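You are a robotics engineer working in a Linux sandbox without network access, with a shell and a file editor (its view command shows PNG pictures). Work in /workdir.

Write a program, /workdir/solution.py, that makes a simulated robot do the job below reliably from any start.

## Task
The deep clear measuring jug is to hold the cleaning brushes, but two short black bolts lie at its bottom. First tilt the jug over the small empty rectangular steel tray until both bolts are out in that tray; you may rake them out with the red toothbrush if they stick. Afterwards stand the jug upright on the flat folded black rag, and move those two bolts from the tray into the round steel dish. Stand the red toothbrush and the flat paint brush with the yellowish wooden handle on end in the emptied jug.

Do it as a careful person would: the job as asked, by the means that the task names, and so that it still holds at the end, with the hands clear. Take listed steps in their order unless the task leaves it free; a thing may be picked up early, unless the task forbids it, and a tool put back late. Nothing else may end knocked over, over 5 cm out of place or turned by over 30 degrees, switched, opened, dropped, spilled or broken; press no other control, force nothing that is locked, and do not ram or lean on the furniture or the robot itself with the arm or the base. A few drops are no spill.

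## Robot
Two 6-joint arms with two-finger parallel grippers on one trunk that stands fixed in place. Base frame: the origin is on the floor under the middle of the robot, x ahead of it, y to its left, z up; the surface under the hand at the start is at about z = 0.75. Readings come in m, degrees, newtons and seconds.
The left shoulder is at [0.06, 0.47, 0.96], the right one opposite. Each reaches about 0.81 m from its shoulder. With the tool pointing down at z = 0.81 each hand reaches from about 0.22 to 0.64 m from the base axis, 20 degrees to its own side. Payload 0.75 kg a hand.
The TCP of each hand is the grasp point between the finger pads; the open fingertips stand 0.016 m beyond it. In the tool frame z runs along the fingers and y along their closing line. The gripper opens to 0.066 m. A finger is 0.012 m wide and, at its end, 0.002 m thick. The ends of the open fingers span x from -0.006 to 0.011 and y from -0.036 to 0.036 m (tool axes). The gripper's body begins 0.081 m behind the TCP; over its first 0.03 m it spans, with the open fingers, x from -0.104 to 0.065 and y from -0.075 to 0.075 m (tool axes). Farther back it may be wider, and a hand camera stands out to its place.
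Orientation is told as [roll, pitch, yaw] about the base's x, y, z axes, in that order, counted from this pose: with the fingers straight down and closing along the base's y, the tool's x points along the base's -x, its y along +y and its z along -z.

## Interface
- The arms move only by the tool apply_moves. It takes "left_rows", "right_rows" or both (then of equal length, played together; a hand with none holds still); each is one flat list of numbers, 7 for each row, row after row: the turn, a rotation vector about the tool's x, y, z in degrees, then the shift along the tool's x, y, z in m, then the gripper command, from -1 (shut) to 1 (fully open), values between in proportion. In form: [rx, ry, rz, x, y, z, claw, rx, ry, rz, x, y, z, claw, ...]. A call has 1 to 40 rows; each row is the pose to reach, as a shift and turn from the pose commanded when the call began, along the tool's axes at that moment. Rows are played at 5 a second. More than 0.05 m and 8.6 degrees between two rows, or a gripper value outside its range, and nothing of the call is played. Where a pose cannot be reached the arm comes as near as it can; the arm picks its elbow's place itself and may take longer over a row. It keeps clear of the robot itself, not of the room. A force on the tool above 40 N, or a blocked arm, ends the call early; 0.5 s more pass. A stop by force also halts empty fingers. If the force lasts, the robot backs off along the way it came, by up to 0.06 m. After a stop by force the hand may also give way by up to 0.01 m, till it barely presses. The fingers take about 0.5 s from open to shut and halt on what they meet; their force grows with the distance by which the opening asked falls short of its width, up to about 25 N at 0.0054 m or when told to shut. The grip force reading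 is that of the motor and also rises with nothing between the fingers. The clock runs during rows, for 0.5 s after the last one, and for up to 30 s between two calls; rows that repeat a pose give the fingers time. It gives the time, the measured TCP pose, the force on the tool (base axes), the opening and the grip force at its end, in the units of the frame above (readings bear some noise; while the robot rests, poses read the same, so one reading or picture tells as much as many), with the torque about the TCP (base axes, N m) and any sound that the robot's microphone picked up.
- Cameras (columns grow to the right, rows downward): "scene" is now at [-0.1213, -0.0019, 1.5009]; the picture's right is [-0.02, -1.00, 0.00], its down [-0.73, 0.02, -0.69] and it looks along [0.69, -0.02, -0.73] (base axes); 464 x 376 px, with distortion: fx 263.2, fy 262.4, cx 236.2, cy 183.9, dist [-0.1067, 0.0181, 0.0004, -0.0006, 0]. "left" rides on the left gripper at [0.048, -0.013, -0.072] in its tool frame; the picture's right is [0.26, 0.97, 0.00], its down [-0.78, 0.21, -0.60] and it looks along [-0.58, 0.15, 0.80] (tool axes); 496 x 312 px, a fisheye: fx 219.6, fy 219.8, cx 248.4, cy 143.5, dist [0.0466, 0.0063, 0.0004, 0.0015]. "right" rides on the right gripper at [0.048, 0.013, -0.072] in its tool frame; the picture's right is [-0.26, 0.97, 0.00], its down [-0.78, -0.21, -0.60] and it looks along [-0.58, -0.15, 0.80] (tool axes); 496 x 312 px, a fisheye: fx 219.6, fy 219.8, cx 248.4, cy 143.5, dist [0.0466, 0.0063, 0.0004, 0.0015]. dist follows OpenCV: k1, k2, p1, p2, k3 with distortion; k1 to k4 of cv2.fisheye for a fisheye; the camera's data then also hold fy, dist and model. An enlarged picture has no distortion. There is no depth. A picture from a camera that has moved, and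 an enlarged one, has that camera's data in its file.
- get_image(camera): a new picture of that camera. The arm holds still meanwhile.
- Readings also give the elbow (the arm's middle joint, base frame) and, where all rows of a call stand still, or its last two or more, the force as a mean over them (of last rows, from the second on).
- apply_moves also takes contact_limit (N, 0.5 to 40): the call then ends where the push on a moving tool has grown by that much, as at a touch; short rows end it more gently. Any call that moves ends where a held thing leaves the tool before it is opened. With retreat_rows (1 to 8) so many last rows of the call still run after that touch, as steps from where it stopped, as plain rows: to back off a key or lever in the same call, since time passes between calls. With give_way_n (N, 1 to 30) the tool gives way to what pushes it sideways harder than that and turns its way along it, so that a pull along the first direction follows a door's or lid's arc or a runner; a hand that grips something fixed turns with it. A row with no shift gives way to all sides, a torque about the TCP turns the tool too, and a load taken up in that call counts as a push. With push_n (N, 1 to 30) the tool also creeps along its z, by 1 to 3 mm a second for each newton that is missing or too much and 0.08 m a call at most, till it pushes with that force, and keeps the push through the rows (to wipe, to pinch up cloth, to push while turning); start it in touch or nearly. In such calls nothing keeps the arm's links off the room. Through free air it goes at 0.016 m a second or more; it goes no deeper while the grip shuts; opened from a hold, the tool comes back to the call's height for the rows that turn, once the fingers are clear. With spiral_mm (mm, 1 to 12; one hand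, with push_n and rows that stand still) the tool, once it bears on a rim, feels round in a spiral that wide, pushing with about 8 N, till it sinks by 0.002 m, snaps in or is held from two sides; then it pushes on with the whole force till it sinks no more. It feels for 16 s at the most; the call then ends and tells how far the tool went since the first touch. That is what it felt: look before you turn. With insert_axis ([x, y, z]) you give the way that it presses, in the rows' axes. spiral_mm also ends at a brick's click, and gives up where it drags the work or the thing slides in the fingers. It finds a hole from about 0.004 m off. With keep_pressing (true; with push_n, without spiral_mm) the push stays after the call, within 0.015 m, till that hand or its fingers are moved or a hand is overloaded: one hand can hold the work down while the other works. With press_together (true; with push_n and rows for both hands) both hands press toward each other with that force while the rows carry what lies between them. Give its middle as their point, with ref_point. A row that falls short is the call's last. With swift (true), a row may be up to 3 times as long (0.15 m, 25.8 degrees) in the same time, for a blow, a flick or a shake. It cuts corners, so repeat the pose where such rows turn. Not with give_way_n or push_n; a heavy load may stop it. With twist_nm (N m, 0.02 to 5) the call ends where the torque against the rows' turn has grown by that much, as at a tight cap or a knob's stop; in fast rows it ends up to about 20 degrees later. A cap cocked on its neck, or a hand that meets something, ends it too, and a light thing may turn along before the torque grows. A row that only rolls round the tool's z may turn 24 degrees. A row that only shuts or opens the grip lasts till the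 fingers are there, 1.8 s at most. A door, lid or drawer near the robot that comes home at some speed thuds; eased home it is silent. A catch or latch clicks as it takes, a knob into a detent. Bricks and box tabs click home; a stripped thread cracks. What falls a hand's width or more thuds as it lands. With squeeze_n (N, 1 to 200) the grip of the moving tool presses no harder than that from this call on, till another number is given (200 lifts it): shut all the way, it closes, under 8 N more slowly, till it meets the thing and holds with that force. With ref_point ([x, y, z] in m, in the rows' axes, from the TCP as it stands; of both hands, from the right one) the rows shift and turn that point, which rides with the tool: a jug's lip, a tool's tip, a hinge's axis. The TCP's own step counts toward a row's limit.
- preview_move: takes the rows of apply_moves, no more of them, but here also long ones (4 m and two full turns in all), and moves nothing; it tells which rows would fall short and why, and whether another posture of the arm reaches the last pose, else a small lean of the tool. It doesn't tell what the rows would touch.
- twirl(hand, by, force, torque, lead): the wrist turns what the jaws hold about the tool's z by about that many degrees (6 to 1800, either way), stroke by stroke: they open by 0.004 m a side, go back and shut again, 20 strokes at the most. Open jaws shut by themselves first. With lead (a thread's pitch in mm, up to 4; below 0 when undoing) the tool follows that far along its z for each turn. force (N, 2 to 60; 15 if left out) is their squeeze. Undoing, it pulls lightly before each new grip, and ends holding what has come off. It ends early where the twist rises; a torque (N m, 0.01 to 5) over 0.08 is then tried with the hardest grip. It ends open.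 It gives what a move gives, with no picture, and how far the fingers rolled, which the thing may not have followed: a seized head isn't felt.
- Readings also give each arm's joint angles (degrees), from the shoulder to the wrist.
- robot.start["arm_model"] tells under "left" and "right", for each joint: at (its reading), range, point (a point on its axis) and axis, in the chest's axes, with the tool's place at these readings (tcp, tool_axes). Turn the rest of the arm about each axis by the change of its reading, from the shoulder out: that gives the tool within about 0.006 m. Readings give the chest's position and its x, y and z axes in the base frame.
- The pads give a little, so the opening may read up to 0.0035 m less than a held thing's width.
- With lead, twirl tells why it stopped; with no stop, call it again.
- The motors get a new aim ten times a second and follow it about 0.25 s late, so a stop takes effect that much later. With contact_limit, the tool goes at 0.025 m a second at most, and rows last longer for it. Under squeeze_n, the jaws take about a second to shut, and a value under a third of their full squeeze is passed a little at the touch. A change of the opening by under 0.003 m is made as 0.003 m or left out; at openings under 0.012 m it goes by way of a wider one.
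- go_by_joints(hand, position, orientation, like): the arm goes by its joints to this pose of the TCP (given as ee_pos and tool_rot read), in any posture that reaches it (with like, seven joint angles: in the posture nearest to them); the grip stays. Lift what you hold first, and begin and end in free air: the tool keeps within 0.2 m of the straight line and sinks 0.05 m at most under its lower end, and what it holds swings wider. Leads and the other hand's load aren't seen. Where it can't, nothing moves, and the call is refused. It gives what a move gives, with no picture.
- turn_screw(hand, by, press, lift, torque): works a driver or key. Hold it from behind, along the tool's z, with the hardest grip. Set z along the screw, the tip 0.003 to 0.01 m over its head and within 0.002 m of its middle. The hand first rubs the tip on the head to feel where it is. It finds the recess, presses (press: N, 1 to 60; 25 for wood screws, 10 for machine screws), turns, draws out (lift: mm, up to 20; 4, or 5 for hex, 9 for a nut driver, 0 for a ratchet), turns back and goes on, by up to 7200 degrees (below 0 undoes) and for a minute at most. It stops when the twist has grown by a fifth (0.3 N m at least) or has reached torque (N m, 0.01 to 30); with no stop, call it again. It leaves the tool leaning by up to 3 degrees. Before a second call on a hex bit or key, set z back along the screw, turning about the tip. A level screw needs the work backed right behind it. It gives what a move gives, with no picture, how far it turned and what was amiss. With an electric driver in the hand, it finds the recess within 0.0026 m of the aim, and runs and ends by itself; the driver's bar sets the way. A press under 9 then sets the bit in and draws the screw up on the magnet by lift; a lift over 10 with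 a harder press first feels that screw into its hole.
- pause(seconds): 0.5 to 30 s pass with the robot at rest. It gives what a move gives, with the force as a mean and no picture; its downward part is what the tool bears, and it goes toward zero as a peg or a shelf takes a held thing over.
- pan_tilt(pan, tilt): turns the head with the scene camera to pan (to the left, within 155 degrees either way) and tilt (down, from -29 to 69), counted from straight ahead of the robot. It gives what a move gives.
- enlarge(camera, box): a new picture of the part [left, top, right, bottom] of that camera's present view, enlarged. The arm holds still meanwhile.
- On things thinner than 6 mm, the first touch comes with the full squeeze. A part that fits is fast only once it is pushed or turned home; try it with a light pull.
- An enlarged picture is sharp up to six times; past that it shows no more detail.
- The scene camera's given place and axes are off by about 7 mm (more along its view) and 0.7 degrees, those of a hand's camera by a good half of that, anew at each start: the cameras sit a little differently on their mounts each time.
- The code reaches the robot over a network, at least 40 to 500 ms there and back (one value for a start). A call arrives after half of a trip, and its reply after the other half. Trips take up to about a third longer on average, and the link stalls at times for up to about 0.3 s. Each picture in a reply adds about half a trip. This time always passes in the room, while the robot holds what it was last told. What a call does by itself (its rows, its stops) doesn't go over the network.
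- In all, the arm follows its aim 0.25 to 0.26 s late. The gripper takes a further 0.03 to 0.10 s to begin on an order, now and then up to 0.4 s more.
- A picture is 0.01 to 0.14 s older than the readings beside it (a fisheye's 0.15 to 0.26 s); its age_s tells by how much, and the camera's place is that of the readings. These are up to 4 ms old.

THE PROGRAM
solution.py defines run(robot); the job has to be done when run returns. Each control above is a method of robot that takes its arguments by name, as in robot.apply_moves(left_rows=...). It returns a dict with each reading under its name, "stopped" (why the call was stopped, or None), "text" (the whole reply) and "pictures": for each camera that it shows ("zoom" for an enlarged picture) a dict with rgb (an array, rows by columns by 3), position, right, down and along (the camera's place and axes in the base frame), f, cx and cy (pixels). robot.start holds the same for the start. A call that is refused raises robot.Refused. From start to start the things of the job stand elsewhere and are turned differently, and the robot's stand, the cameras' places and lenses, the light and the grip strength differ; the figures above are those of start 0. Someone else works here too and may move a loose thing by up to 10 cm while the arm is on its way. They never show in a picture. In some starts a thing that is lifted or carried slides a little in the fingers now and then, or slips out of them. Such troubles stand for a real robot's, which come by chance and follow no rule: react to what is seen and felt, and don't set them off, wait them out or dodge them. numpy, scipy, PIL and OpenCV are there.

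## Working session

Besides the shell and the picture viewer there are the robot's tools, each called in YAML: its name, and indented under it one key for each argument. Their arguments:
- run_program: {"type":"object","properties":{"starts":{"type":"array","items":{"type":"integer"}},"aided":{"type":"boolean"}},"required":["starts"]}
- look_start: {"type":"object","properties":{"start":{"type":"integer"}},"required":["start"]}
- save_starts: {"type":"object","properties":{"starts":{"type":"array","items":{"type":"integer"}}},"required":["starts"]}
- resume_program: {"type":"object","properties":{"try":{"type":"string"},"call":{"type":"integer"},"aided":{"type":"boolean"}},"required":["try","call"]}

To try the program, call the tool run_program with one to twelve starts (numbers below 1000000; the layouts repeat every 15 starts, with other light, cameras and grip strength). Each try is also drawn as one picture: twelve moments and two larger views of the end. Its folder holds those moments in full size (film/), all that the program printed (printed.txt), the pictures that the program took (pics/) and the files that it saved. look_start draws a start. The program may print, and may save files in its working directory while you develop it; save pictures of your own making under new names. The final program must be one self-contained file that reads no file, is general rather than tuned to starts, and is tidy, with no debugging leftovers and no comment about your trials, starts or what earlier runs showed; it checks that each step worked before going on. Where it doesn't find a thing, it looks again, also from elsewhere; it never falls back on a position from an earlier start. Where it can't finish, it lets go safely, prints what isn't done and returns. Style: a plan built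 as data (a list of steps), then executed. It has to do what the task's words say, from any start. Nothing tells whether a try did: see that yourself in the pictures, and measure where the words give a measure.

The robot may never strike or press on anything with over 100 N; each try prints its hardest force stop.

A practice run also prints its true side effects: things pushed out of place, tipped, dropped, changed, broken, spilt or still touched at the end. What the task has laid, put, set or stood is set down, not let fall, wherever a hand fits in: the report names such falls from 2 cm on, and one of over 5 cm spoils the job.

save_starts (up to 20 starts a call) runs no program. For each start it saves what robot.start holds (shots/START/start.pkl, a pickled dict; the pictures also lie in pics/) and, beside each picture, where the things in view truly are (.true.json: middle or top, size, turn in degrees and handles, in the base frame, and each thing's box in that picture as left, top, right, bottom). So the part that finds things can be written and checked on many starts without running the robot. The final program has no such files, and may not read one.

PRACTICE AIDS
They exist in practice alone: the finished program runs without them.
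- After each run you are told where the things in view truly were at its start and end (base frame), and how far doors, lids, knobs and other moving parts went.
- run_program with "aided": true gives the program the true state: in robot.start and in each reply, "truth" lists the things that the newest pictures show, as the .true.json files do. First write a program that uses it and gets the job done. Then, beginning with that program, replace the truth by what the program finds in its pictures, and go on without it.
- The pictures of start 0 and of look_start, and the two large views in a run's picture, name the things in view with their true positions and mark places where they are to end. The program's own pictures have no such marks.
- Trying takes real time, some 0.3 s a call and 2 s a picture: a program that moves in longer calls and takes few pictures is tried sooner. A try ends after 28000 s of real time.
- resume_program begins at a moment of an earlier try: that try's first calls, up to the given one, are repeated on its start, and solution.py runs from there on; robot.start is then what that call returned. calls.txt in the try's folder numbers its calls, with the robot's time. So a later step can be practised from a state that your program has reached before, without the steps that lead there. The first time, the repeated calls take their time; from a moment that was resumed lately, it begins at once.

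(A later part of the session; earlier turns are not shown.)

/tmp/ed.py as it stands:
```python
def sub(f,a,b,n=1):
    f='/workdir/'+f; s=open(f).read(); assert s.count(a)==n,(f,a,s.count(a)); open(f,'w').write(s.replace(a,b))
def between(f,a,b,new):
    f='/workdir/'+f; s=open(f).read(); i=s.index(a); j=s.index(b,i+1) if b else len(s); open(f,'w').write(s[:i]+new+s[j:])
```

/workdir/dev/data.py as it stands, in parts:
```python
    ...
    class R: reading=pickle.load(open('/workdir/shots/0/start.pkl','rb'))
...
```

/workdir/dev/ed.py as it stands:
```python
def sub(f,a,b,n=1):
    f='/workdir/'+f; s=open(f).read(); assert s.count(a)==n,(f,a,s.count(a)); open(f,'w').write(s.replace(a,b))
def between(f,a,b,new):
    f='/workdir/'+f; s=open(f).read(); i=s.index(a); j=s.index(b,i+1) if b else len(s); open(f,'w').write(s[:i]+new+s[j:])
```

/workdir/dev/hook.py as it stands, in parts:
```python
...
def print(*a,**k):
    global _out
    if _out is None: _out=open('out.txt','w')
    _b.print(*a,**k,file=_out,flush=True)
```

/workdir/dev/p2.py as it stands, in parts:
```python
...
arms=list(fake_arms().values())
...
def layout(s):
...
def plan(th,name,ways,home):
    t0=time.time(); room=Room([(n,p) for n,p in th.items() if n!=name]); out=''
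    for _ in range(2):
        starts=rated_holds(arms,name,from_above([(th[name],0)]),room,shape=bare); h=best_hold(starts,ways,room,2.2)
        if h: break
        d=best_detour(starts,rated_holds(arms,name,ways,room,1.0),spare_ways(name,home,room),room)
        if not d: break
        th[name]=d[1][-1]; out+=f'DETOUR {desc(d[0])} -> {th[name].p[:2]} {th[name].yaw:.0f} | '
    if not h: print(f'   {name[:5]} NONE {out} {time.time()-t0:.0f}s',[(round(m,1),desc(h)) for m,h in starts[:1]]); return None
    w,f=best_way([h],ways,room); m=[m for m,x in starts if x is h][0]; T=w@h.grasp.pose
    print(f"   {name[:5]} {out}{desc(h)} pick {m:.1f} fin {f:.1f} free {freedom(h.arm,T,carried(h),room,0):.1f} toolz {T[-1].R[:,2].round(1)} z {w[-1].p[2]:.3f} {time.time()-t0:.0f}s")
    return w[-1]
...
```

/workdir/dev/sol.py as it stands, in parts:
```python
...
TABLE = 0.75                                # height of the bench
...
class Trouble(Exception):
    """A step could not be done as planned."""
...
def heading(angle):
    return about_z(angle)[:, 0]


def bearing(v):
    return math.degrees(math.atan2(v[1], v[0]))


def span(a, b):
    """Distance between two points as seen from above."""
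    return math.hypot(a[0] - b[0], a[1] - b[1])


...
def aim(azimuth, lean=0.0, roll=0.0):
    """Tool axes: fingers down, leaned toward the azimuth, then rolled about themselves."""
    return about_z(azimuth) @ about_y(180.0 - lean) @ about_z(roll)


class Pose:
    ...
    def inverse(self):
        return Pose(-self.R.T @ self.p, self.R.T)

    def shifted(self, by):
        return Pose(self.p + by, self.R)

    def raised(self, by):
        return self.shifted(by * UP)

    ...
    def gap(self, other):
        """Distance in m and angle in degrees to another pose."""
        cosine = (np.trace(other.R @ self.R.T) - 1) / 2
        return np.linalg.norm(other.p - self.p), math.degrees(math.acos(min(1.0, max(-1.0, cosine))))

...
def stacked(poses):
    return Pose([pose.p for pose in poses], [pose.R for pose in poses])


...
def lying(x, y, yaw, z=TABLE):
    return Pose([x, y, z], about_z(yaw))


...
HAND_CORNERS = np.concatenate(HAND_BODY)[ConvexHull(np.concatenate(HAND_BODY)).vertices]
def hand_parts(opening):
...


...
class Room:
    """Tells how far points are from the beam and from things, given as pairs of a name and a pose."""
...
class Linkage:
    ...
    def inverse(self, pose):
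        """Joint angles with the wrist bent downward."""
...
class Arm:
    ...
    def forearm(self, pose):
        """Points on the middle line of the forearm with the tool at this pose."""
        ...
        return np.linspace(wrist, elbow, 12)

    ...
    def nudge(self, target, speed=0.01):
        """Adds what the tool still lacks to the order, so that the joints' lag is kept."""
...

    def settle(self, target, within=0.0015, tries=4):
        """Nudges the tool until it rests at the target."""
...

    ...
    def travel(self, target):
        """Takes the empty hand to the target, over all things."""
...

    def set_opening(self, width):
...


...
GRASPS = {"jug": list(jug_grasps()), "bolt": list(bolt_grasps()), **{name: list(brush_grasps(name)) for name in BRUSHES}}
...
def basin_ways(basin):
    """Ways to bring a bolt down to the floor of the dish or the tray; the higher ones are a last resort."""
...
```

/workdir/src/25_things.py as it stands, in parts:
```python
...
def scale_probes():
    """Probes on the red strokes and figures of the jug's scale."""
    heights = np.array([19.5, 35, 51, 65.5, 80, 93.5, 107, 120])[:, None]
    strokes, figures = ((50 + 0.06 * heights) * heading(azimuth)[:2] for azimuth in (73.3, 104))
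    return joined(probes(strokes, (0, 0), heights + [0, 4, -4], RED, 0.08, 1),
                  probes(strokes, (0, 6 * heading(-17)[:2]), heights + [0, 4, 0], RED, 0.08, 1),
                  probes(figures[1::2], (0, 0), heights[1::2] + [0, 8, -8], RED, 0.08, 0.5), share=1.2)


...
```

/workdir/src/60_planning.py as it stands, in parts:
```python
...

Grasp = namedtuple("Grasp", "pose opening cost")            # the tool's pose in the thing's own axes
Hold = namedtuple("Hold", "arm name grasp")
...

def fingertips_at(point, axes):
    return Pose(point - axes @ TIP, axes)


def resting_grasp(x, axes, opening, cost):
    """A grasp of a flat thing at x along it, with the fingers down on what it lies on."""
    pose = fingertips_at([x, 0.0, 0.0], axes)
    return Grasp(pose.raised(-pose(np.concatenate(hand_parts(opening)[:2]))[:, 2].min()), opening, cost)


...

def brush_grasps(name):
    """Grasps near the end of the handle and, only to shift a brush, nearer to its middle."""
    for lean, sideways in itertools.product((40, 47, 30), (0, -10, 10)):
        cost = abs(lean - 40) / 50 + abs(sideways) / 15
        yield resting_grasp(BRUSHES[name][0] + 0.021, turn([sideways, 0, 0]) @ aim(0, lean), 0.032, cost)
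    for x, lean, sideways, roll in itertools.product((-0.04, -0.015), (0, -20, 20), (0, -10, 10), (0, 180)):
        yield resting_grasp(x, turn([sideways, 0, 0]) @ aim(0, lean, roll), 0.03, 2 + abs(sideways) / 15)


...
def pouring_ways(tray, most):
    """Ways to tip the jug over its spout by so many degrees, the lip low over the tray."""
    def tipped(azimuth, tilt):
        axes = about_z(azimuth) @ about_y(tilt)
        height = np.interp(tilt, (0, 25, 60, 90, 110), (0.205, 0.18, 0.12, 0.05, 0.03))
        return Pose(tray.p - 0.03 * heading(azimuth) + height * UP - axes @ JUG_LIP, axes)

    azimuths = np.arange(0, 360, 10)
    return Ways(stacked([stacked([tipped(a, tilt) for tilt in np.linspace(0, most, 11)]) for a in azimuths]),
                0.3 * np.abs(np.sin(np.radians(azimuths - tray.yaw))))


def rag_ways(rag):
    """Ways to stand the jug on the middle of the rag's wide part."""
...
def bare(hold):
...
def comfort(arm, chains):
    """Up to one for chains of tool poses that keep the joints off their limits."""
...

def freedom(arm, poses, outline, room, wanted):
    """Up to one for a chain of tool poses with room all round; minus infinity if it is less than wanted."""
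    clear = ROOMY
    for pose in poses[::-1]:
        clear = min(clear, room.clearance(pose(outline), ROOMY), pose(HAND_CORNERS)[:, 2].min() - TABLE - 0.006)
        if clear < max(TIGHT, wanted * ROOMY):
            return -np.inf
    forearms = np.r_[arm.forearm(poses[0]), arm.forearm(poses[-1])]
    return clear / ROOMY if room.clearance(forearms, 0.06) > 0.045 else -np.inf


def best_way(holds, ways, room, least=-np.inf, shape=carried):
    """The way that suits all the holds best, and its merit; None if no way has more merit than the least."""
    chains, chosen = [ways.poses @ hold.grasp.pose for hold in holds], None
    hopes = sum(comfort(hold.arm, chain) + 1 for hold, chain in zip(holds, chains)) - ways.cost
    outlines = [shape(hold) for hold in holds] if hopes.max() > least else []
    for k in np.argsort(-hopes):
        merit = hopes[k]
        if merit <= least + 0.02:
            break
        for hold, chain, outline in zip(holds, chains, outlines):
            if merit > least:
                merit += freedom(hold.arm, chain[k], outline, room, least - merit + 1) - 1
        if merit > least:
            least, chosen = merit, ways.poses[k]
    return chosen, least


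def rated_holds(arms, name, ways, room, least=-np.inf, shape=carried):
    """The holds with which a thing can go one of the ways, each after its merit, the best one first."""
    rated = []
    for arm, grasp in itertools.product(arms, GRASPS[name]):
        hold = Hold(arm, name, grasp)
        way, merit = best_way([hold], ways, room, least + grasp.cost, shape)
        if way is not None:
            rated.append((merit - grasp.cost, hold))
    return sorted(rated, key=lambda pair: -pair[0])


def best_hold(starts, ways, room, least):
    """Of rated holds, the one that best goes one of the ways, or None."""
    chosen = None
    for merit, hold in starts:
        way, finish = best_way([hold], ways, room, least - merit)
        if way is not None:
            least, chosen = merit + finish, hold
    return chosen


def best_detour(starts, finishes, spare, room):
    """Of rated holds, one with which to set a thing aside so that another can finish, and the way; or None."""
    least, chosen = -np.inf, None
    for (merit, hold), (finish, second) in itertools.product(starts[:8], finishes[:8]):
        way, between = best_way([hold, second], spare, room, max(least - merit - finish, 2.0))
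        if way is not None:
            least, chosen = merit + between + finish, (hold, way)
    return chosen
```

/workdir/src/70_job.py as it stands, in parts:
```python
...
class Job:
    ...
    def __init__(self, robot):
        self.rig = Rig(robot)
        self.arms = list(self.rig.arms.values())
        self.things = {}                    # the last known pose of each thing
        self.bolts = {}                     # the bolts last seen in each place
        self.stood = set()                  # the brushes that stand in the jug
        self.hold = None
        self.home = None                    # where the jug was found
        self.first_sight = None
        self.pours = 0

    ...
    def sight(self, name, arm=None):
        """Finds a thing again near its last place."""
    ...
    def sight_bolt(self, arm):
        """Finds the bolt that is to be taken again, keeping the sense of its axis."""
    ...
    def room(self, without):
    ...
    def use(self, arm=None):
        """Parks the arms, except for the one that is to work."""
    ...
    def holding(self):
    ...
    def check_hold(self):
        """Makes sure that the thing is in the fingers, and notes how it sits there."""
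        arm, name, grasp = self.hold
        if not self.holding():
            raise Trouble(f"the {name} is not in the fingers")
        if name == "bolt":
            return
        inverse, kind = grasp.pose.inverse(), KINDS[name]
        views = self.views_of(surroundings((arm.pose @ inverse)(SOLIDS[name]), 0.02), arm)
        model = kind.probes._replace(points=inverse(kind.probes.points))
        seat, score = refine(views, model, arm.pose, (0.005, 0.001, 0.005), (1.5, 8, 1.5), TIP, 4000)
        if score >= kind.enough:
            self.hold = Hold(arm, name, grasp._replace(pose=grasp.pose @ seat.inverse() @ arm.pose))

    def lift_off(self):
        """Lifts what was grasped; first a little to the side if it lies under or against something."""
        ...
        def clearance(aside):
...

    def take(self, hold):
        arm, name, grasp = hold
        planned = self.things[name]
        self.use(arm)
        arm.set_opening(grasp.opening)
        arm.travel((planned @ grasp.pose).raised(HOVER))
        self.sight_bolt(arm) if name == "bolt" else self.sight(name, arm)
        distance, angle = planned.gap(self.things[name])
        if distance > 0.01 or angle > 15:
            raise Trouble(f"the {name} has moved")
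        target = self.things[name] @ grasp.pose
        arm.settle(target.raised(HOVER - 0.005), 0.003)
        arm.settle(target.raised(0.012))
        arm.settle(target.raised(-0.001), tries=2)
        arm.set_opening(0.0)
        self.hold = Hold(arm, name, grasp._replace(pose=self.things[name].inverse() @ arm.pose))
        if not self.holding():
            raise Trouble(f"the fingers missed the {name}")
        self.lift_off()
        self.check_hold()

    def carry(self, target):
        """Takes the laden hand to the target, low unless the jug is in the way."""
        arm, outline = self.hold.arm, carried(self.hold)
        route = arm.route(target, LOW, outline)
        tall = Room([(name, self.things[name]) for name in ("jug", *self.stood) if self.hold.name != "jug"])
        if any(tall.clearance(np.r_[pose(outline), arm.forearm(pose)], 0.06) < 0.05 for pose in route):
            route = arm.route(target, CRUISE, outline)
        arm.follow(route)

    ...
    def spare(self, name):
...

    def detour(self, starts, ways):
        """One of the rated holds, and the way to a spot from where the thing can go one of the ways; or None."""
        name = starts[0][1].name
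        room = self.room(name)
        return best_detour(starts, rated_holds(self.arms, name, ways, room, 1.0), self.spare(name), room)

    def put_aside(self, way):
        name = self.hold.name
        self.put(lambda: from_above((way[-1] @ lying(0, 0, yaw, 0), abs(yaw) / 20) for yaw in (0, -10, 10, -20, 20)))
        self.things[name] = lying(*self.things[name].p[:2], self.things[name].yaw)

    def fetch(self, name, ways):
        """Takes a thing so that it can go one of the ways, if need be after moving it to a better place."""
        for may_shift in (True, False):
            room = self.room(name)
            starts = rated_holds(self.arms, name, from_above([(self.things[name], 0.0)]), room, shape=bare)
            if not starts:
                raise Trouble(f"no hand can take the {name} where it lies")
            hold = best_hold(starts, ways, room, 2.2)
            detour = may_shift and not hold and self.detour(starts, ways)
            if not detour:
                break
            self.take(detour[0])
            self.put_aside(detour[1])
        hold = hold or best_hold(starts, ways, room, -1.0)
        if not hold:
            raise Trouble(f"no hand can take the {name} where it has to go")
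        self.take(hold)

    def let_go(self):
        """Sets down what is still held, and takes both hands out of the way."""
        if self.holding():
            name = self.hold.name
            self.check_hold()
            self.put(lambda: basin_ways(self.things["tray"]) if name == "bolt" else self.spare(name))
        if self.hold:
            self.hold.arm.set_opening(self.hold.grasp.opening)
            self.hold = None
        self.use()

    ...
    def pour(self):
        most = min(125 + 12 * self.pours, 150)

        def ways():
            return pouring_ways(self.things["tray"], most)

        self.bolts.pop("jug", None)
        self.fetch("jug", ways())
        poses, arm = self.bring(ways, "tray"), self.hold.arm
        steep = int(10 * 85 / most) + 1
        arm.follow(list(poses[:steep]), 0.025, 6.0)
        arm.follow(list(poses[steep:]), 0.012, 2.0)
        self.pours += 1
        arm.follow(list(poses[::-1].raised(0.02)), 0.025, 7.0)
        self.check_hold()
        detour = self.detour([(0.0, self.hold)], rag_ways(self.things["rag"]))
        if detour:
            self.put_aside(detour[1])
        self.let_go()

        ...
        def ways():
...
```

```bash
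cd /workdir/dev && cat > ed1.py <<'E'
from ed import *
P='src/60_planning.py'
between(P,'Grasp = namedtuple','def fingertips_at','''# the tool's pose in the thing's own axes, the opening, and how far the hand comes along its fingers
Grasp = namedtuple("Grasp", "pose opening stroke cost")
Hold = namedtuple("Hold", "arm name grasp")
# for each way a thing's poses from the approach to the aim, and whether it rests there without the hand
Ways = namedtuple("Ways", "poses cost rests", defaults=[True])
HOVER = 0.045                               # a hand looks once more from this far off its aim
TIGHT, ROOMY = 0.003, 0.010                 # the least clearance, and the one beyond which more is of no use


''')
between(P,'def resting_grasp','def brush_grasps','''def backed(pose, by):
    """A tool pose drawn back along the fingers."""
    return pose.shifted(-by * pose.R[..., 2])


def resting_grasp(x, axes, opening, cost):
    """A grasp of a flat thing at x along it, with the fingers down on what it lies on."""
    pose = fingertips_at([x, 0.0, 0.0], axes)
    lowest = pose(np.concatenate(hand_parts(opening)[:2]))[:, 2].min()
    return Grasp(pose.raised(-lowest - 0.001), opening, HOVER, cost)


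def jug_grasps():
    """Grips of the handle from either side, with one finger between it and the wall."""
    for azimuth, (lean, roll, z, cost) in itertools.product((-90, 90), ((75, 0, 0.097, 0), (82, 0, 0.104, 0.1), (65, 180, 0.097, 0.4))):
        axes = aim(azimuth, lean, roll)
        yield Grasp(fingertips_at([-0.0955, 0.0, z] + 0.011 * axes[:, 2], axes), 0.031, 0.075, cost)


''')
sub(P,'tray.p - 0.03 * heading(azimuth)','tray.p - 0.055 * heading(azimuth)')
sub(P,'0.3 * np.abs(np.sin(np.radians(azimuths - tray.yaw))))','0.5 * np.abs(np.sin(np.radians(azimuths - tray.yaw))), rests=False)')
between(P,'def freedom','def rated_holds','''def freedom(arm, poses, outline, room, wanted):
    """Up to one for a chain of tool poses, reached from above, with room all round; minus infinity if less than wanted."""
    clear = ROOMY
    for pose in (*poses[::-1], poses[0].raised(0.05), poses[0].raised(0.1)):
        clear = min(clear, room.clearance(pose(outline), ROOMY), pose(HAND_CORNERS)[:, 2].min() - TABLE - 0.006)
        if clear < max(TIGHT, wanted * ROOMY):
            return -np.inf
    forearms = np.r_[arm.forearm(poses[0]), arm.forearm(poses[-1])]
    return clear / ROOMY if room.clearance(forearms, 0.06) > 0.045 else -np.inf


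def legs(hold, ways, shape):
    """The tool's chains on the ways, and those of the open hand at their ends, each with the outline that moves."""
    chains = ways.poses @ hold.grasp.pose
    strokes = stacked([lying(0, 0, 0, -share * hold.grasp.stroke) for share in (1.0, 0.5, 0.0)])
    return [(chains, shape(hold))] + [(chains[:, -1:] @ strokes, bare(hold))] * ways.rests


def best_way(holds, ways, room, least=-np.inf, shape=carried):
    """The way that suits all the holds best, and its merit; None if no way has more merit than the least."""
    moves, chosen = [(hold.arm, legs(hold, ways, shape)) for hold in holds], None
    hopes = sum(1 + np.min([comfort(arm, chains) for chains, _ in parts], 0) for arm, parts in moves) - ways.cost
    for k in np.argsort(-hopes):
        merit = hopes[k]
        if merit <= least + 0.02:
            break
        for arm, parts in moves:
            free = 1.0
            for chains, outline in parts:
                if merit + free - 1 > least:
                    free = min(free, freedom(arm, chains[k], outline, room, least - merit + 1))
            merit += free - 1
        if merit > least:
            least, chosen = merit, ways.poses[k]
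    return chosen, least


''')
J='src/70_job.py'
between(J,'    def take(self','    def carry','''    def take(self, hold):
        arm, name, grasp = hold
        planned = self.things[name]
        self.use(arm)
        arm.set_opening(grasp.opening)
        arm.travel(backed(planned @ grasp.pose, grasp.stroke))
        self.sight_bolt(arm) if name == "bolt" else self.sight(name, arm)
        distance, angle = planned.gap(self.things[name])
        if distance > 0.01 or angle > 15:
            raise Trouble(f"the {name} has moved")
        target = self.things[name] @ grasp.pose
        arm.settle(backed(target, 0.9 * grasp.stroke), 0.003)
        arm.settle(backed(target, 0.35 * grasp.stroke))
        arm.settle(target, tries=2)
        arm.set_opening(0.0)
        self.hold = Hold(arm, name, grasp._replace(pose=self.things[name].inverse() @ arm.pose))
        if not self.holding():
            raise Trouble(f"the fingers missed the {name}")
        self.lift_off()
        self.check_hold()

''')
sub(J,'''        self.hold = None
        arm.set_opening(grasp.opening)
        arm.nudge(poses[-1].raised(HOVER + 0.015))
''','''        self.release()

    def release(self):
        """Opens the fingers and draws them back."""
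        (arm, _, grasp), self.hold = self.hold, None
        arm.set_opening(grasp.opening)
        arm.settle(backed(arm.pose, grasp.stroke), 0.01, 2)
''')
sub(J,'''            self.hold.arm.set_opening(self.hold.grasp.opening)
            self.hold = None
''','''            self.release()
''')
sub(J,'''        arm, name, grasp = self.hold
        arm.settle(poses[0], 0.003)''','''        arm, name, grasp = self.hold
        arm.settle(poses[0], 0.003)''')
sub('src/25_things.py','for azimuth in (73.3, 104))','for azimuth in (71.3, 102))')
sub('src/25_things.py','6 * heading(-17)[:2]','6 * heading(-19)[:2]')
E
python3 ed1.py && cd .. && ./build.sh && cd dev && (python3 p2.py 0 1 2 3 4 5 6 7 > o1.txt 2>&1 & python3 p2.py 8 9 10 11 12 13 14 > o2.txt 2>&1; wait); cut -c1-230 o1.txt o2.txt
```

```text
0
   jug r z=[ 0.   -0.91 -0.42] p=[-96.   6.  95.] up=1 pick 1.6 fin 1.8 free 1.0 toolz [0.6 0.7 0.2] z 0.920 0s
   jug r z=[ 0.   -0.97 -0.26] p=[-96.   4. 103.] up=0 pick 1.8 fin 1.7 free 1.0 toolz [ 0.8  0.5 -0.3] z 0.756 0s
   bolt r z=[ 0.  0. -1.] p=[ 4.  0. 15.] up=0 pick 2.0 fin 1.0 free 0.9 toolz [ 0.6  0.2 -0.8] z 0.759 6s
   tooth l z=[ 0.64  0.   -0.77] p=[-68.   0.  15.] up=0 pick 1.6 fin 1.9 free 1.0 toolz [-0.3 -0.6 -0.8] z 0.841 1s
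   paint DETOUR r z=[ 0.64 -0.13 -0.75] p=[-61.   3.  18.] up=0 -> [ 0.4 -0.1] -20 | l z=[ 0.64  0.   -0.77] p=[-61.   0.  15.] up=0 pick 1.7 fin 1.8 free 0.9 toolz [ 0.5  0.5 -0.8] z 0.836 7s
1
   jug r z=[ 0.   -0.91 -0.42] p=[-96.   6.  95.] up=1 pick 1.6 fin 1.8 free 1.0 toolz [0.6 0.7 0.2] z 0.920 0s
   jug DETOUR r z=[ 0.   -0.97 -0.26] p=[-96.   4. 103.] up=0 -> [0.45 0.05] 80 | l z=[ 0.   -0.97 -0.26] p=[-96.   4. 103.] up=0 pick 1.8 fin 2.0 free 1.0 toolz [ 0.8  0.5 -0.3] z 0.756 1s
   bolt r z=[ 0.  0. -1.] p=[ 4.  0. 15.] up=0 pick 2.0 fin 0.6 free 0.8 toolz [ 0.5  0.4 -0.7] z 0.765 5s
   tooth DETOUR r z=[ 0.64  0.   -0.77] p=[-68.   0.  15.] up=0 -> [0.45 0.  ] 0 | l z=[ 0.64  0.   -0.77] p=[-68.   0.  15.] up=0 pick 1.9 fin 1.9 free 1.0 toolz [ 0.6  0.2 -0.8] z 0.841 9s
   paint l z=[ 0.73  0.   -0.68] p=[-63.   0.  15.] up=0 pick 1.5 fin 1.8 free 0.9 toolz [-0.4 -0.4 -0.8] z 0.836 3s
2
   jug r z=[ 0.   -0.91 -0.42] p=[-96.   6.  95.] up=1 pick 1.6 fin 1.8 free 1.0 toolz [0.6 0.7 0.2] z 0.920 0s
   jug r z=[ 0.   -0.97 -0.26] p=[-96.   4. 103.] up=0 pick 1.8 fin 1.8 free 1.0 toolz [ 0.8  0.5 -0.3] z 0.756 0s
   bolt r z=[ 0.  0. -1.] p=[-5. -0. 15.] up=1 pick 2.0 fin 0.5 free 0.7 toolz [ 0.6  0.2 -0.7] z 0.765 10s
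   tooth l z=[ 0.64  0.   -0.77] p=[-68.   0.  15.] up=0 pick 1.6 fin 1.9 free 1.0 toolz [ 0.6  0.3 -0.8] z 0.841 2s
   paint l z=[ 0.73  0.   -0.68] p=[-63.   0.  15.] up=0 pick 1.0 fin 1.8 free 0.9 toolz [-0.3 -0.5 -0.8] z 0.836 2s
3
   jug r z=[ 0.   -0.91 -0.42] p=[-96.   6.  95.] up=1 pick 1.6 fin 1.8 free 1.0 toolz [0.6 0.7 0.2] z 0.920 0s
   jug DETOUR r z=[ 0.   -0.97 -0.26] p=[-96.   4. 103.] up=0 -> [0.45 0.05] 80 | l z=[ 0.   -0.97 -0.26] p=[-96.   4. 103.] up=0 pick 1.8 fin 2.0 free 1.0 toolz [ 0.8  0.5 -0.3] z 0.756 1s
   bolt r z=[ 0.  0. -1.] p=[ 4.  0. 15.] up=0 pick 2.0 fin 1.0 free 0.9 toolz [ 0.6  0.2 -0.8] z 0.759 6s
   tooth l z=[ 0.64  0.   -0.77] p=[-68.   0.  15.] up=0 pick 2.0 fin 1.9 free 1.0 toolz [-0.3 -0.6 -0.8] z 0.841 2s
   paint DETOUR r z=[ 0.   -0.17 -0.98] p=[-11.   3.  18.] up=0 -> [ 0.35 -0.05] -100 | l z=[ 0.64  0.   -0.77] p=[-61.   0.  15.] up=0 pick 2.0 fin 1.8 free 0.9 toolz [ 0.2  0.6 -0.8] z 0.836 8s
4
   jug r z=[ 0.   -0.91 -0.42] p=[-96.   6.  95.] up=1 pick 1.6 fin 1.8 free 1.0 toolz [0.6 0.7 0.2] z 0.920 0s
   jug r z=[ 0.   -0.97 -0.26] p=[-96.   4. 103.] up=0 pick 2.0 fin 1.5 free 1.0 toolz [ 0.7  0.6 -0.3] z 0.756 0s
   bolt r z=[ 0.  0. -1.] p=[ 4.  0. 15.] up=0 pick 2.0 fin 1.1 free 0.9 toolz [ 0.5  0.4 -0.8] z 0.759 8s
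   tooth r z=[ 0.5   0.   -0.87] p=[-65.   0.  16.] up=0 pick 1.7 fin 0.8 free 0.7 toolz [ 0.   0.9 -0.4] z 0.852 2s
   paint DETOUR r z=[ 0.5   0.   -0.87] p=[-58.   0.  16.] up=0 -> [0.4 0. ] 0 | l z=[ 0.64  0.   -0.77] p=[-61.   0.  15.] up=0 pick 2.0 fin 1.4 free 0.8 toolz [ 0.2  0.6 -0.8] z 0.836 12s
5
   jug r z=[ 0.   -0.91 -0.42] p=[-96.   6.  95.] up=1 pick 1.6 fin 1.8 free 1.0 toolz [0.6 0.7 0.2] z 0.920 0s
   jug DETOUR r z=[ 0.   -0.97 -0.26] p=[-96.   4. 103.] up=0 -> [ 0.45 -0.05] 60 | l z=[ 0.   -0.97 -0.26] p=[-96.   4. 103.] up=0 pick 1.6 fin 2.0 free 1.0 toolz [ 0.6  0.7 -0.3] z 0.756 1s
   bolt r z=[ 0.  0. -1.] p=[-5. -0. 15.] up=1 pick 2.0 fin 0.6 free 1.0 toolz [ 0.4  0.3 -0.9] z 0.765 6s
   tooth DETOUR l z=[ 0.  0. -1.] p=[-45.  -0.  15.] up=1 -> [0.4  0.05] -120 | l z=[ 0.64  0.   -0.77] p=[-68.   0.  15.] up=0 pick 2.0 fin 1.9 free 1.0 toolz [-0.3 -0.6 -0.8] z 0.841 7s
   paint DETOUR r z=[ 0.5   0.   -0.87] p=[-58.   0.  16.] up=0 -> [0.4 0. ] 0 | l z=[ 0.64  0.   -0.77] p=[-61.   0.  15.] up=0 pick 2.0 fin 1.8 free 0.9 toolz [ 0.5  0.5 -0.8] z 0.836 8s
6
   jug r z=[ 0.   -0.97 -0.26] p=[-96.   4. 103.] up=0 pick 2.0 fin 1.4 free 1.0 toolz [ 0.6 -0.8  0.1] z 0.920 0s
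   jug DETOUR r z=[ 0.   -0.97 -0.26] p=[-96.   4. 103.] up=0 -> [0.45 0.05] 80 | l z=[ 0.   -0.97 -0.26] p=[-96.   4. 103.] up=0 pick 1.8 fin 2.0 free 1.0 toolz [ 0.8  0.5 -0.3] z 0.756 1s
   bolt NONE  21s [(np.float64(2.0), 'r z=[ 0.  0. -1.] p=[ 4.  0. 15.] up=0')]
   tooth l z=[ 0.5   0.   -0.87] p=[-65.   0.  16.] up=0 pick 1.5 fin 1.8 free 1.0 toolz [ 0.4  0.7 -0.6] z 0.841 3s
   paint DETOUR r z=[ 0.64  0.   -0.77] p=[-61.   0.  15.] up=0 -> [0.4 0. ] 0 | l z=[ 0.64  0.   -0.77] p=[-61.   0.  15.] up=0 pick 2.0 fin 1.8 free 0.9 toolz [-0.3 -0.6 -0.8] z 0.836 11s
7
   jug r z=[ 0.   -0.91 -0.42] p=[-96.   6.  95.] up=1 pick 1.6 fin 1.8 free 1.0 toolz [0.6 0.7 0.2] z 0.920 0s
   jug r z=[ 0.   -0.97 -0.26] p=[-96.   4. 103.] up=0 pick 2.0 fin 1.2 free 1.0 toolz [ 0.8  0.5 -0.3] z 0.756 0s
   bolt r z=[ 0.  0. -1.] p=[-5. -0. 15.] up=1 pick 2.0 fin 0.5 free 0.8 toolz [ 0.6  0.2 -0.7] z 0.765 10s
   tooth l z=[ 0.5   0.   -0.87] p=[-65.   0.  16.] up=0 pick 1.3 fin 1.8 free 1.0 toolz [ 0.4  0.7 -0.6] z 0.841 2s
   paint l z=[ 0.64  0.   -0.77] p=[-61.   0.  15.] up=0 pick 1.2 fin 1.8 free 0.9 toolz [-0.3 -0.6 -0.8] z 0.836 2s
8
   jug r z=[ 0.   -0.91 -0.42] p=[-96.   6.  95.] up=1 pick 1.6 fin 1.8 free 1.0 toolz [0.6 0.7 0.2] z 0.920 0s
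   jug r z=[ 0.   -0.97 -0.26] p=[-96.   4. 103.] up=0 pick 1.8 fin 2.0 free 1.0 toolz [ 0.7  0.6 -0.3] z 0.756 0s
   bolt r z=[ 0.  0. -1.] p=[-5. -0. 15.] up=1 pick 2.0 fin 0.6 free 0.7 toolz [ 0.6  0.2 -0.7] z 0.765 9s
   tooth r z=[ 0.64  0.   -0.77] p=[-68.   0.  15.] up=0 pick 2.0 fin 1.4 free 0.9 toolz [ 0.7  0.4 -0.5] z 0.852 2s
   paint DETOUR r z=[ 0.   -0.17 -0.98] p=[-36.   3.  18.] up=0 -> [ 0.4 -0.1] -20 | l z=[ 0.64  0.   -0.77] p=[-61.   0.  15.] up=0 pick 1.7 fin 1.7 free 0.9 toolz [ 0.6  0.3 -0.8] z 0.836 8s
9
   jug r z=[ 0.   -0.91 -0.42] p=[-96.   6.  95.] up=1 pick 1.6 fin 1.8 free 1.0 toolz [0.6 0.7 0.2] z 0.920 0s
   jug r z=[ 0.   -0.97 -0.26] p=[-96.   4. 103.] up=0 pick 2.0 fin 2.0 free 1.0 toolz [ 0.8  0.5 -0.3] z 0.756 0s
   bolt r z=[ 0.  0. -1.] p=[ 4.  0. 15.] up=0 pick 2.0 fin 0.5 free 0.8 toolz [ 0.6  0.2 -0.7] z 0.765 9s
   tooth l z=[ 0.5   0.   -0.87] p=[-65.   0.  16.] up=0 pick 1.7 fin 1.8 free 1.0 toolz [ 0.5  0.5 -0.6] z 0.841 2s
   paint l z=[ 0.64 -0.13 -0.75] p=[-61.   3.  18.] up=0 pick 1.2 fin 1.8 free 0.9 toolz [-0.5 -0.4 -0.8] z 0.836 1s
10
   jug r z=[ 0.   -0.91 -0.42] p=[-96.   6.  95.] up=1 pick 1.6 fin 1.8 free 1.0 toolz [0.6 0.7 0.2] z 0.920 0s
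   jug r z=[ 0.   -0.97 -0.26] p=[-96.   4. 103.] up=0 pick 1.8 fin 2.0 free 1.0 toolz [ 0.9  0.3 -0.3] z 0.756 0s
   bolt r z=[ 0.  0. -1.] p=[ 4.  0. 15.] up=0 pick 2.0 fin 0.5 free 0.8 toolz [ 0.6  0.2 -0.7] z 0.765 7s
   tooth DETOUR r z=[ 0.  0. -1.] p=[-11.   0.  15.] up=0 -> [ 0.45 -0.1 ] 0 | r z=[ 0.5   0.   -0.87] p=[-65.   0.  16.] up=0 pick 1.8 fin 1.8 free 1.0 toolz [ 0.7  0.4 -0.6] z 0.841 7s
   paint r z=[ 0.64  0.   -0.77] p=[-61.   0.  15.] up=0 pick 1.7 fin 1.1 free 0.5 toolz [-0.2  0.7 -0.6] z 0.838 4s
11
   jug r z=[ 0.   -0.91 -0.42] p=[-96.   6.  95.] up=1 pick 1.5 fin 1.7 free 1.0 toolz [0.5 0.8 0.2] z 0.920 0s
   jug l z=[ 0.   -0.97 -0.26] p=[-96.   4. 103.] up=0 pick 1.9 fin 2.0 free 1.0 toolz [ 0.5  0.8 -0.3] z 0.756 0s
   bolt DETOUR r z=[ 0.34  0.   -0.94] p=[-10.  -0.  14.] up=1 -> [0.4  0.05] 40 | l z=[ 0.  0. -1.] p=[ 4.  0. 15.] up=0 pick 1.9 fin 1.2 free 0.9 toolz [ 0.5 -0.4 -0.8] z 0.759 29s
   tooth l z=[ 0.73  0.   -0.68] p=[-70.   0.  15.] up=0 pick 1.7 fin 1.9 free 1.0 toolz [-0.3 -0.5 -0.8] z 0.841 2s
   paint DETOUR r z=[ 0.5   0.   -0.87] p=[-58.   0.  16.] up=0 -> [0.4  0.05] 20 | l z=[ 0.64  0.   -0.77] p=[-61.   0.  15.] up=0 pick 1.9 fin 1.8 free 0.9 toolz [ 0.2  0.6 -0.8] z 0.836 10s
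12
   jug r z=[ 0.   -0.91 -0.42] p=[-96.   6.  95.] up=1 pick 1.6 fin 1.8 free 1.0 toolz [0.6 0.7 0.2] z 0.920 0s
   jug r z=[ 0.   -0.97 -0.26] p=[-96.   4. 103.] up=0 pick 2.0 fin 1.9 free 1.0 toolz [ 0.7  0.6 -0.3] z 0.756 0s
   bolt r z=[ 0.  0. -1.] p=[ 4.  0. 15.] up=0 pick 2.0 fin 1.3 free 1.0 toolz [ 0.5  0.2 -0.9] z 0.759 6s
   tooth r z=[ 0.64  0.   -0.77] p=[-68.   0.  15.] up=0 pick 2.0 fin 1.6 free 1.0 toolz [-0.2  0.7 -0.6] z 0.843 2s
   paint l z=[ 0.64  0.   -0.77] p=[-61.   0.  15.] up=0 pick 1.5 fin 1.7 free 0.9 toolz [ 0.6 -0.2 -0.8] z 0.836 3s
13
   jug r z=[ 0.   -0.91 -0.42] p=[-96.   6.  95.] up=1 pick 1.6 fin 1.8 free 1.0 toolz [0.6 0.7 0.2] z 0.920 0s
   jug r z=[ 0.   -0.97 -0.26] p=[-96.   4. 103.] up=0 pick 1.8 fin 1.9 free 1.0 toolz [ 0.8  0.5 -0.3] z 0.756 0s
   bolt r z=[ 0.  0. -1.] p=[ 4.  0. 15.] up=0 pick 2.0 fin 0.5 free 0.8 toolz [ 0.6  0.2 -0.7] z 0.765 6s
   tooth r z=[ 0.64  0.   -0.77] p=[-68.   0.  15.] up=0 pick 1.8 fin 1.4 free 0.9 toolz [ 0.   0.9 -0.5] z 0.852 2s
   paint l z=[ 0.73  0.   -0.68] p=[-63.   0.  15.] up=0 pick 1.0 fin 1.8 free 0.9 toolz [ 0.3  0.5 -0.8] z 0.836 2s
14
   jug r z=[ 0.   -0.91 -0.42] p=[-96.   6.  95.] up=1 pick 1.6 fin 1.8 free 1.0 toolz [0.6 0.7 0.2] z 0.920 0s
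   jug r z=[ 0.   -0.97 -0.26] p=[-96.   4. 103.] up=0 pick 2.0 fin 1.7 free 1.0 toolz [ 0.8  0.5 -0.3] z 0.756 0s
   bolt r z=[ 0.  0. -1.] p=[-5. -0. 15.] up=1 pick 2.0 fin 0.5 free 0.7 toolz [ 0.5  0.4 -0.7] z 0.765 5s
   tooth l z=[ 0.5   0.   -0.87] p=[-65.   0.  16.] up=0 pick 1.5 fin 1.8 free 1.0 toolz [ 0.5  0.5 -0.6] z 0.841 4s
   paint l z=[ 0.64 -0.13 -0.75] p=[-61.   3.  18.] up=0 pick 0.8 fin 1.8 free 1.0 toolz [-0.4 -0.5 -0.8] z 0.836 5s
```

```bash
cd /workdir/dev && cat > c2.py <<'E'
from p2 import *
L=arms[0].links; print(L.upper,L.fore,L.hand,L.kink,L.low,L.high)
for s in range(15):
    th=layout(s); print(s,th['dish'].p[:2],[round(span(th['dish'].p,a.links.shoulder),3) for a in arms])
th=layout(6); room=Room(list(th.items())); ways=basin_ways(th['dish'])
for a in arms:
    h=Hold(a,'bolt',GRASPS['bolt'][0]); P=legs(h,ways,carried)
    c=[comfort(a,x) for x,_ in P]; print([np.isfinite(x).sum() for x in c],np.isfinite(np.min(c,0)).sum())
    for k in np.argsort(-np.min(c,0))[:3000:200]:
        if np.isfinite(c[0][k]):
            T=P[0][0][k][-1]; print(a.name,c[0][k].round(2),c[1][k].round(2),ways.cost[k].round(2),T.p,T.R[:,2].round(2),T.R[:,0].round(2),[round(1e3*room.clearance(x[k][j](o)),1) for x,o in P for j in (0,1,-1)],round(1e3*(T(HAND_CORNERS)[:,2].min()-TABLE)))
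E
python3 c2.py
```

```text
0.30589962405991933 0.2999444948653 0.19971091607621255 11.233016474043346 [-175. -104.    2. -175. -105. -175.] [175.  70. 178. 175. 126. 175.]
0 [ 0.725 -0.239] [0.704, 0.972]
1 [ 0.631 -0.041] [0.714, 0.766]
2 [ 0.713 -0.179] [0.715, 0.921]
3 [ 0.711 -0.215] [0.699, 0.945]
4 [ 0.631 -0.071] [0.697, 0.787]
5 [ 0.642 -0.065] [0.709, 0.791]
6 [ 0.707 -0.151] [0.721, 0.897]
7 [ 0.702 -0.147] [0.719, 0.89]
8 [ 0.712 -0.185] [0.712, 0.924]
9 [ 0.723 -0.218] [0.709, 0.956]
10 [ 0.744 -0.264] [0.714, 1.003]
11 [0.61 0.06] [0.764, 0.686]
12 [ 0.62 -0.09] [0.677, 0.792]
13 [ 0.715 -0.173] [0.719, 0.918]
14 [ 0.629 -0.037] [0.715, 0.762]
[np.int64(177), np.int64(148)] 147
right 0.54 0.54 2.34 [ 0.684 -0.172  0.793] [ 0.51  0.43 -0.74] [0.57 0.48 0.67] [15.0, 15.0, np.float64(1.8), 15.0, 15.0, np.float64(1.8)] 35
[np.int64(0), np.int64(0)] 0
```

```bash
cd /workdir/dev && cat > c2.py <<'E'
from p2 import *
th=layout(6); room=Room(list(th.items())); ways=basin_ways(th['dish'])
a=arms[0]
h=Hold(a,'bolt',GRASPS['bolt'][0]); P=legs(h,ways,carried)
c=np.min([comfort(a,x) for x,_ in P],0); out=[]
for k in np.where(np.isfinite(c))[0]:
    T=P[0][0][k][-1]; pts=T(P[0][1]); d,i=room.tree.query(pts); j=d.argmin()
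    out.append((d[j],f"{c[k]:.2f} {ways.cost[k]:.2f} spot {((ways.poses.p[k,-1]-th['dish'].p)*1e3).round()} lean {math.degrees(math.acos(-T.R[2,2])):.0f} az {bearing(T.R[:,2]):.0f} clear {d[j]*1e3:.1f} at {(P[0][1][j]*1e3).round()} low {1e3*(T(HAND_CORNERS)[:,2].min()-TABLE):.0f}"))
for _,l in sorted(out)[::-1][:25]: print(l)
E
python3 c2.py
```

```text
0.30 2.21 spot [ 0.  0. 35.] lean 42 az 20 clear 26.2 at [ 23.  41. -43.] low 57
0.23 2.21 spot [ 0.  0. 35.] lean 42 az 40 clear 26.2 at [ 23.  41. -43.] low 57
0.29 2.31 spot [-13. -13.  35.] lean 36 az 40 clear 21.6 at [ 18. -34. -23.] low 68
0.34 2.36 spot [-18.   0.  35.] lean 36 az 20 clear 20.5 at [ 18.  34. -23.] low 68
0.36 2.31 spot [-13. -13.  35.] lean 36 az 20 clear 20.3 at [ 18. -34. -23.] low 68
0.31 2.24 spot [ 0.  0. 35.] lean 48 az 40 clear 20.2 at [ 24.  42. -46.] low 46
0.29 2.36 spot [-18.   0.  35.] lean 36 az 40 clear 19.9 at [ 18.  34. -23.] low 68
0.27 2.39 spot [-18.   0.  35.] lean 42 az 0 clear 18.1 at [ 18. -34. -23.] low 57
0.34 2.34 spot [-13.  13.  35.] lean 42 az 40 clear 18.0 at [ 18.  34. -23.] low 57
0.49 2.34 spot [-13. -13.  35.] lean 42 az 40 clear 17.6 at [ 18. -34. -23.] low 57
0.28 2.24 spot [ 0. 18. 35.] lean 48 az 40 clear 17.3 at [ 57. -26. -70.] low 46
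0.42 2.21 spot [  0. -18.  35.] lean 42 az 20 clear 16.8 at [ 18. -34. -23.] low 57
0.42 2.39 spot [-18.   0.  35.] lean 42 az 20 clear 16.5 at [ 18.  34. -23.] low 57
0.38 2.34 spot [-13.  13.  35.] lean 42 az 20 clear 16.5 at [ 18.  34. -23.] low 57
0.39 2.34 spot [-13. -13.  35.] lean 42 az 20 clear 16.4 at [ 18. -34. -23.] low 57
0.34 2.21 spot [  0. -18.  35.] lean 42 az 40 clear 16.1 at [ 18. -34. -23.] low 57
0.49 2.39 spot [-18.   0.  35.] lean 42 az 40 clear 16.0 at [ 18.  34. -23.] low 57
0.31 2.34 spot [-13. -13.  35.] lean 42 az 0 clear 15.9 at [ 18. -34. -23.] low 57
0.20 2.31 spot [-13.  13.  35.] lean 36 az 40 clear 15.6 at [-16. -34. -23.] low 51
0.28 2.11 spot [ 13. -13.  35.] lean 48 az 40 clear 14.9 at [ 19. -36. -30.] low 46
0.38 2.31 spot [-13. -13.  35.] lean 36 az 40 clear 14.8 at [-16.  34. -23.] low 51
0.32 2.24 spot [  0. -18.  35.] lean 48 az 0 clear 14.4 at [ 19. -36. -30.] low 46
0.25 2.31 spot [-13.  13.  35.] lean 36 az 20 clear 14.2 at [-16. -34. -23.] low 51
0.20 2.37 spot [-13.  13.  35.] lean 48 az 40 clear 14.1 at [ 19.  36. -30.] low 46
0.37 2.36 spot [-18.   0.  35.] lean 36 az 20 clear 14.0 at [-16. -34. -23.] low 51
```

```bash
cd /workdir/dev && cat > ed2.py <<'E'
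from ed import *
P='src/60_planning.py'
between(P,'def best_hold','def best_detour','''def best_hold(starts, ways, room):
    """Of rated holds, the one that best goes one of the ways, or None, and the merit of both parts."""
    least, chosen = 0.0, None
    for merit, hold in starts:
        way, finish = best_way([hold], ways, room, least - merit)
        if way is not None:
            least, chosen = merit + finish, hold
    return chosen, least


''')
J='src/70_job.py'
between(J,'    def detour','    def put_aside','''    def detour(self, starts, ways, least):
        """One of the rated holds, and the way to a spot from where the thing can go one of the ways; or None."""
        name = starts[0][1].name
        room = self.room(name)
        return best_detour(starts, rated_holds(self.arms, name, ways, room, least), self.spare(name), room)

''')
between(J,'            hold = best_hold(starts, ways, room, 2.2)','        if not hold:','''            hold, merit = best_hold(starts, ways, room)
            detour = may_shift and merit < 2.3 and self.detour(starts, ways, merit - 1.0)
            if not detour:
                break
            self.take(detour[0])
            self.put_aside(detour[1])
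''')
sub(J,'rag_ways(self.things["rag"]))\n        if detour','rag_ways(self.things["rag"]), 0.0)\n        if detour')
sub('dev/p2.py','h=best_hold(starts,ways,room,2.2)\n        if h: break','h,m=best_hold(starts,ways,room)\n        if m>2.3 or _: break')
sub('dev/p2.py','rated_holds(arms,name,ways,room,1.0)','rated_holds(arms,name,ways,room,m-1.0)')
E
python3 ed2.py && cd .. && ./build.sh dev/dbg.py && cd dev && python3 p2.py 6 11 | cut -c1-230
```

```text
6
   jug r z=[ 0.   -0.97 -0.26] p=[-96.   4. 103.] up=0 pick 2.0 fin 1.4 free 1.0 toolz [ 0.6 -0.8  0.1] z 0.920 0s
   jug DETOUR r z=[ 0.   -0.97 -0.26] p=[-96.   4. 103.] up=0 -> [0.45 0.05] 80 | l z=[ 0.   -0.97 -0.26] p=[-96.   4. 103.] up=0 pick 1.8 fin 2.0 free 1.0 toolz [ 0.8  0.5 -0.3] z 0.756 1s
   bolt r z=[ 0.  0. -1.] p=[ 4.  0. 15.] up=0 pick 2.0 fin 0.2 free 0.5 toolz [ 0.6  0.2 -0.8] z 0.765 19s
   tooth l z=[ 0.5   0.   -0.87] p=[-65.   0.  16.] up=0 pick 1.5 fin 1.8 free 1.0 toolz [ 0.4  0.7 -0.6] z 0.841 2s
   paint DETOUR r z=[ 0.64  0.   -0.77] p=[-61.   0.  15.] up=0 -> [0.4 0. ] 0 | l z=[ 0.64  0.   -0.77] p=[-61.   0.  15.] up=0 pick 2.0 fin 1.8 free 0.9 toolz [-0.3 -0.6 -0.8] z 0.836 36s
11
   jug r z=[ 0.   -0.91 -0.42] p=[-96.   6.  95.] up=1 pick 1.5 fin 1.7 free 1.0 toolz [0.5 0.8 0.2] z 0.920 0s
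   jug l z=[ 0.   -0.97 -0.26] p=[-96.   4. 103.] up=0 pick 1.9 fin 2.0 free 1.0 toolz [ 0.5  0.8 -0.3] z 0.756 0s
   bolt DETOUR r z=[ 0.34  0.   -0.94] p=[-10.  -0.  14.] up=1 -> [0.4  0.05] 40 | l z=[ 0.  0. -1.] p=[ 4.  0. 15.] up=0 pick 1.9 fin 1.2 free 0.9 toolz [ 0.5 -0.4 -0.8] z 0.759 37s
   tooth l z=[ 0.73  0.   -0.68] p=[-70.   0.  15.] up=0 pick 1.7 fin 1.9 free 1.0 toolz [-0.3 -0.5 -0.8] z 0.841 2s
   paint DETOUR r z=[ 0.5   0.   -0.87] p=[-58.   0.  16.] up=0 -> [0.4  0.05] 20 | l z=[ 0.64  0.   -0.77] p=[-61.   0.  15.] up=0 pick 1.9 fin 1.8 free 0.9 toolz [ 0.2  0.6 -0.8] z 0.836 37s
```

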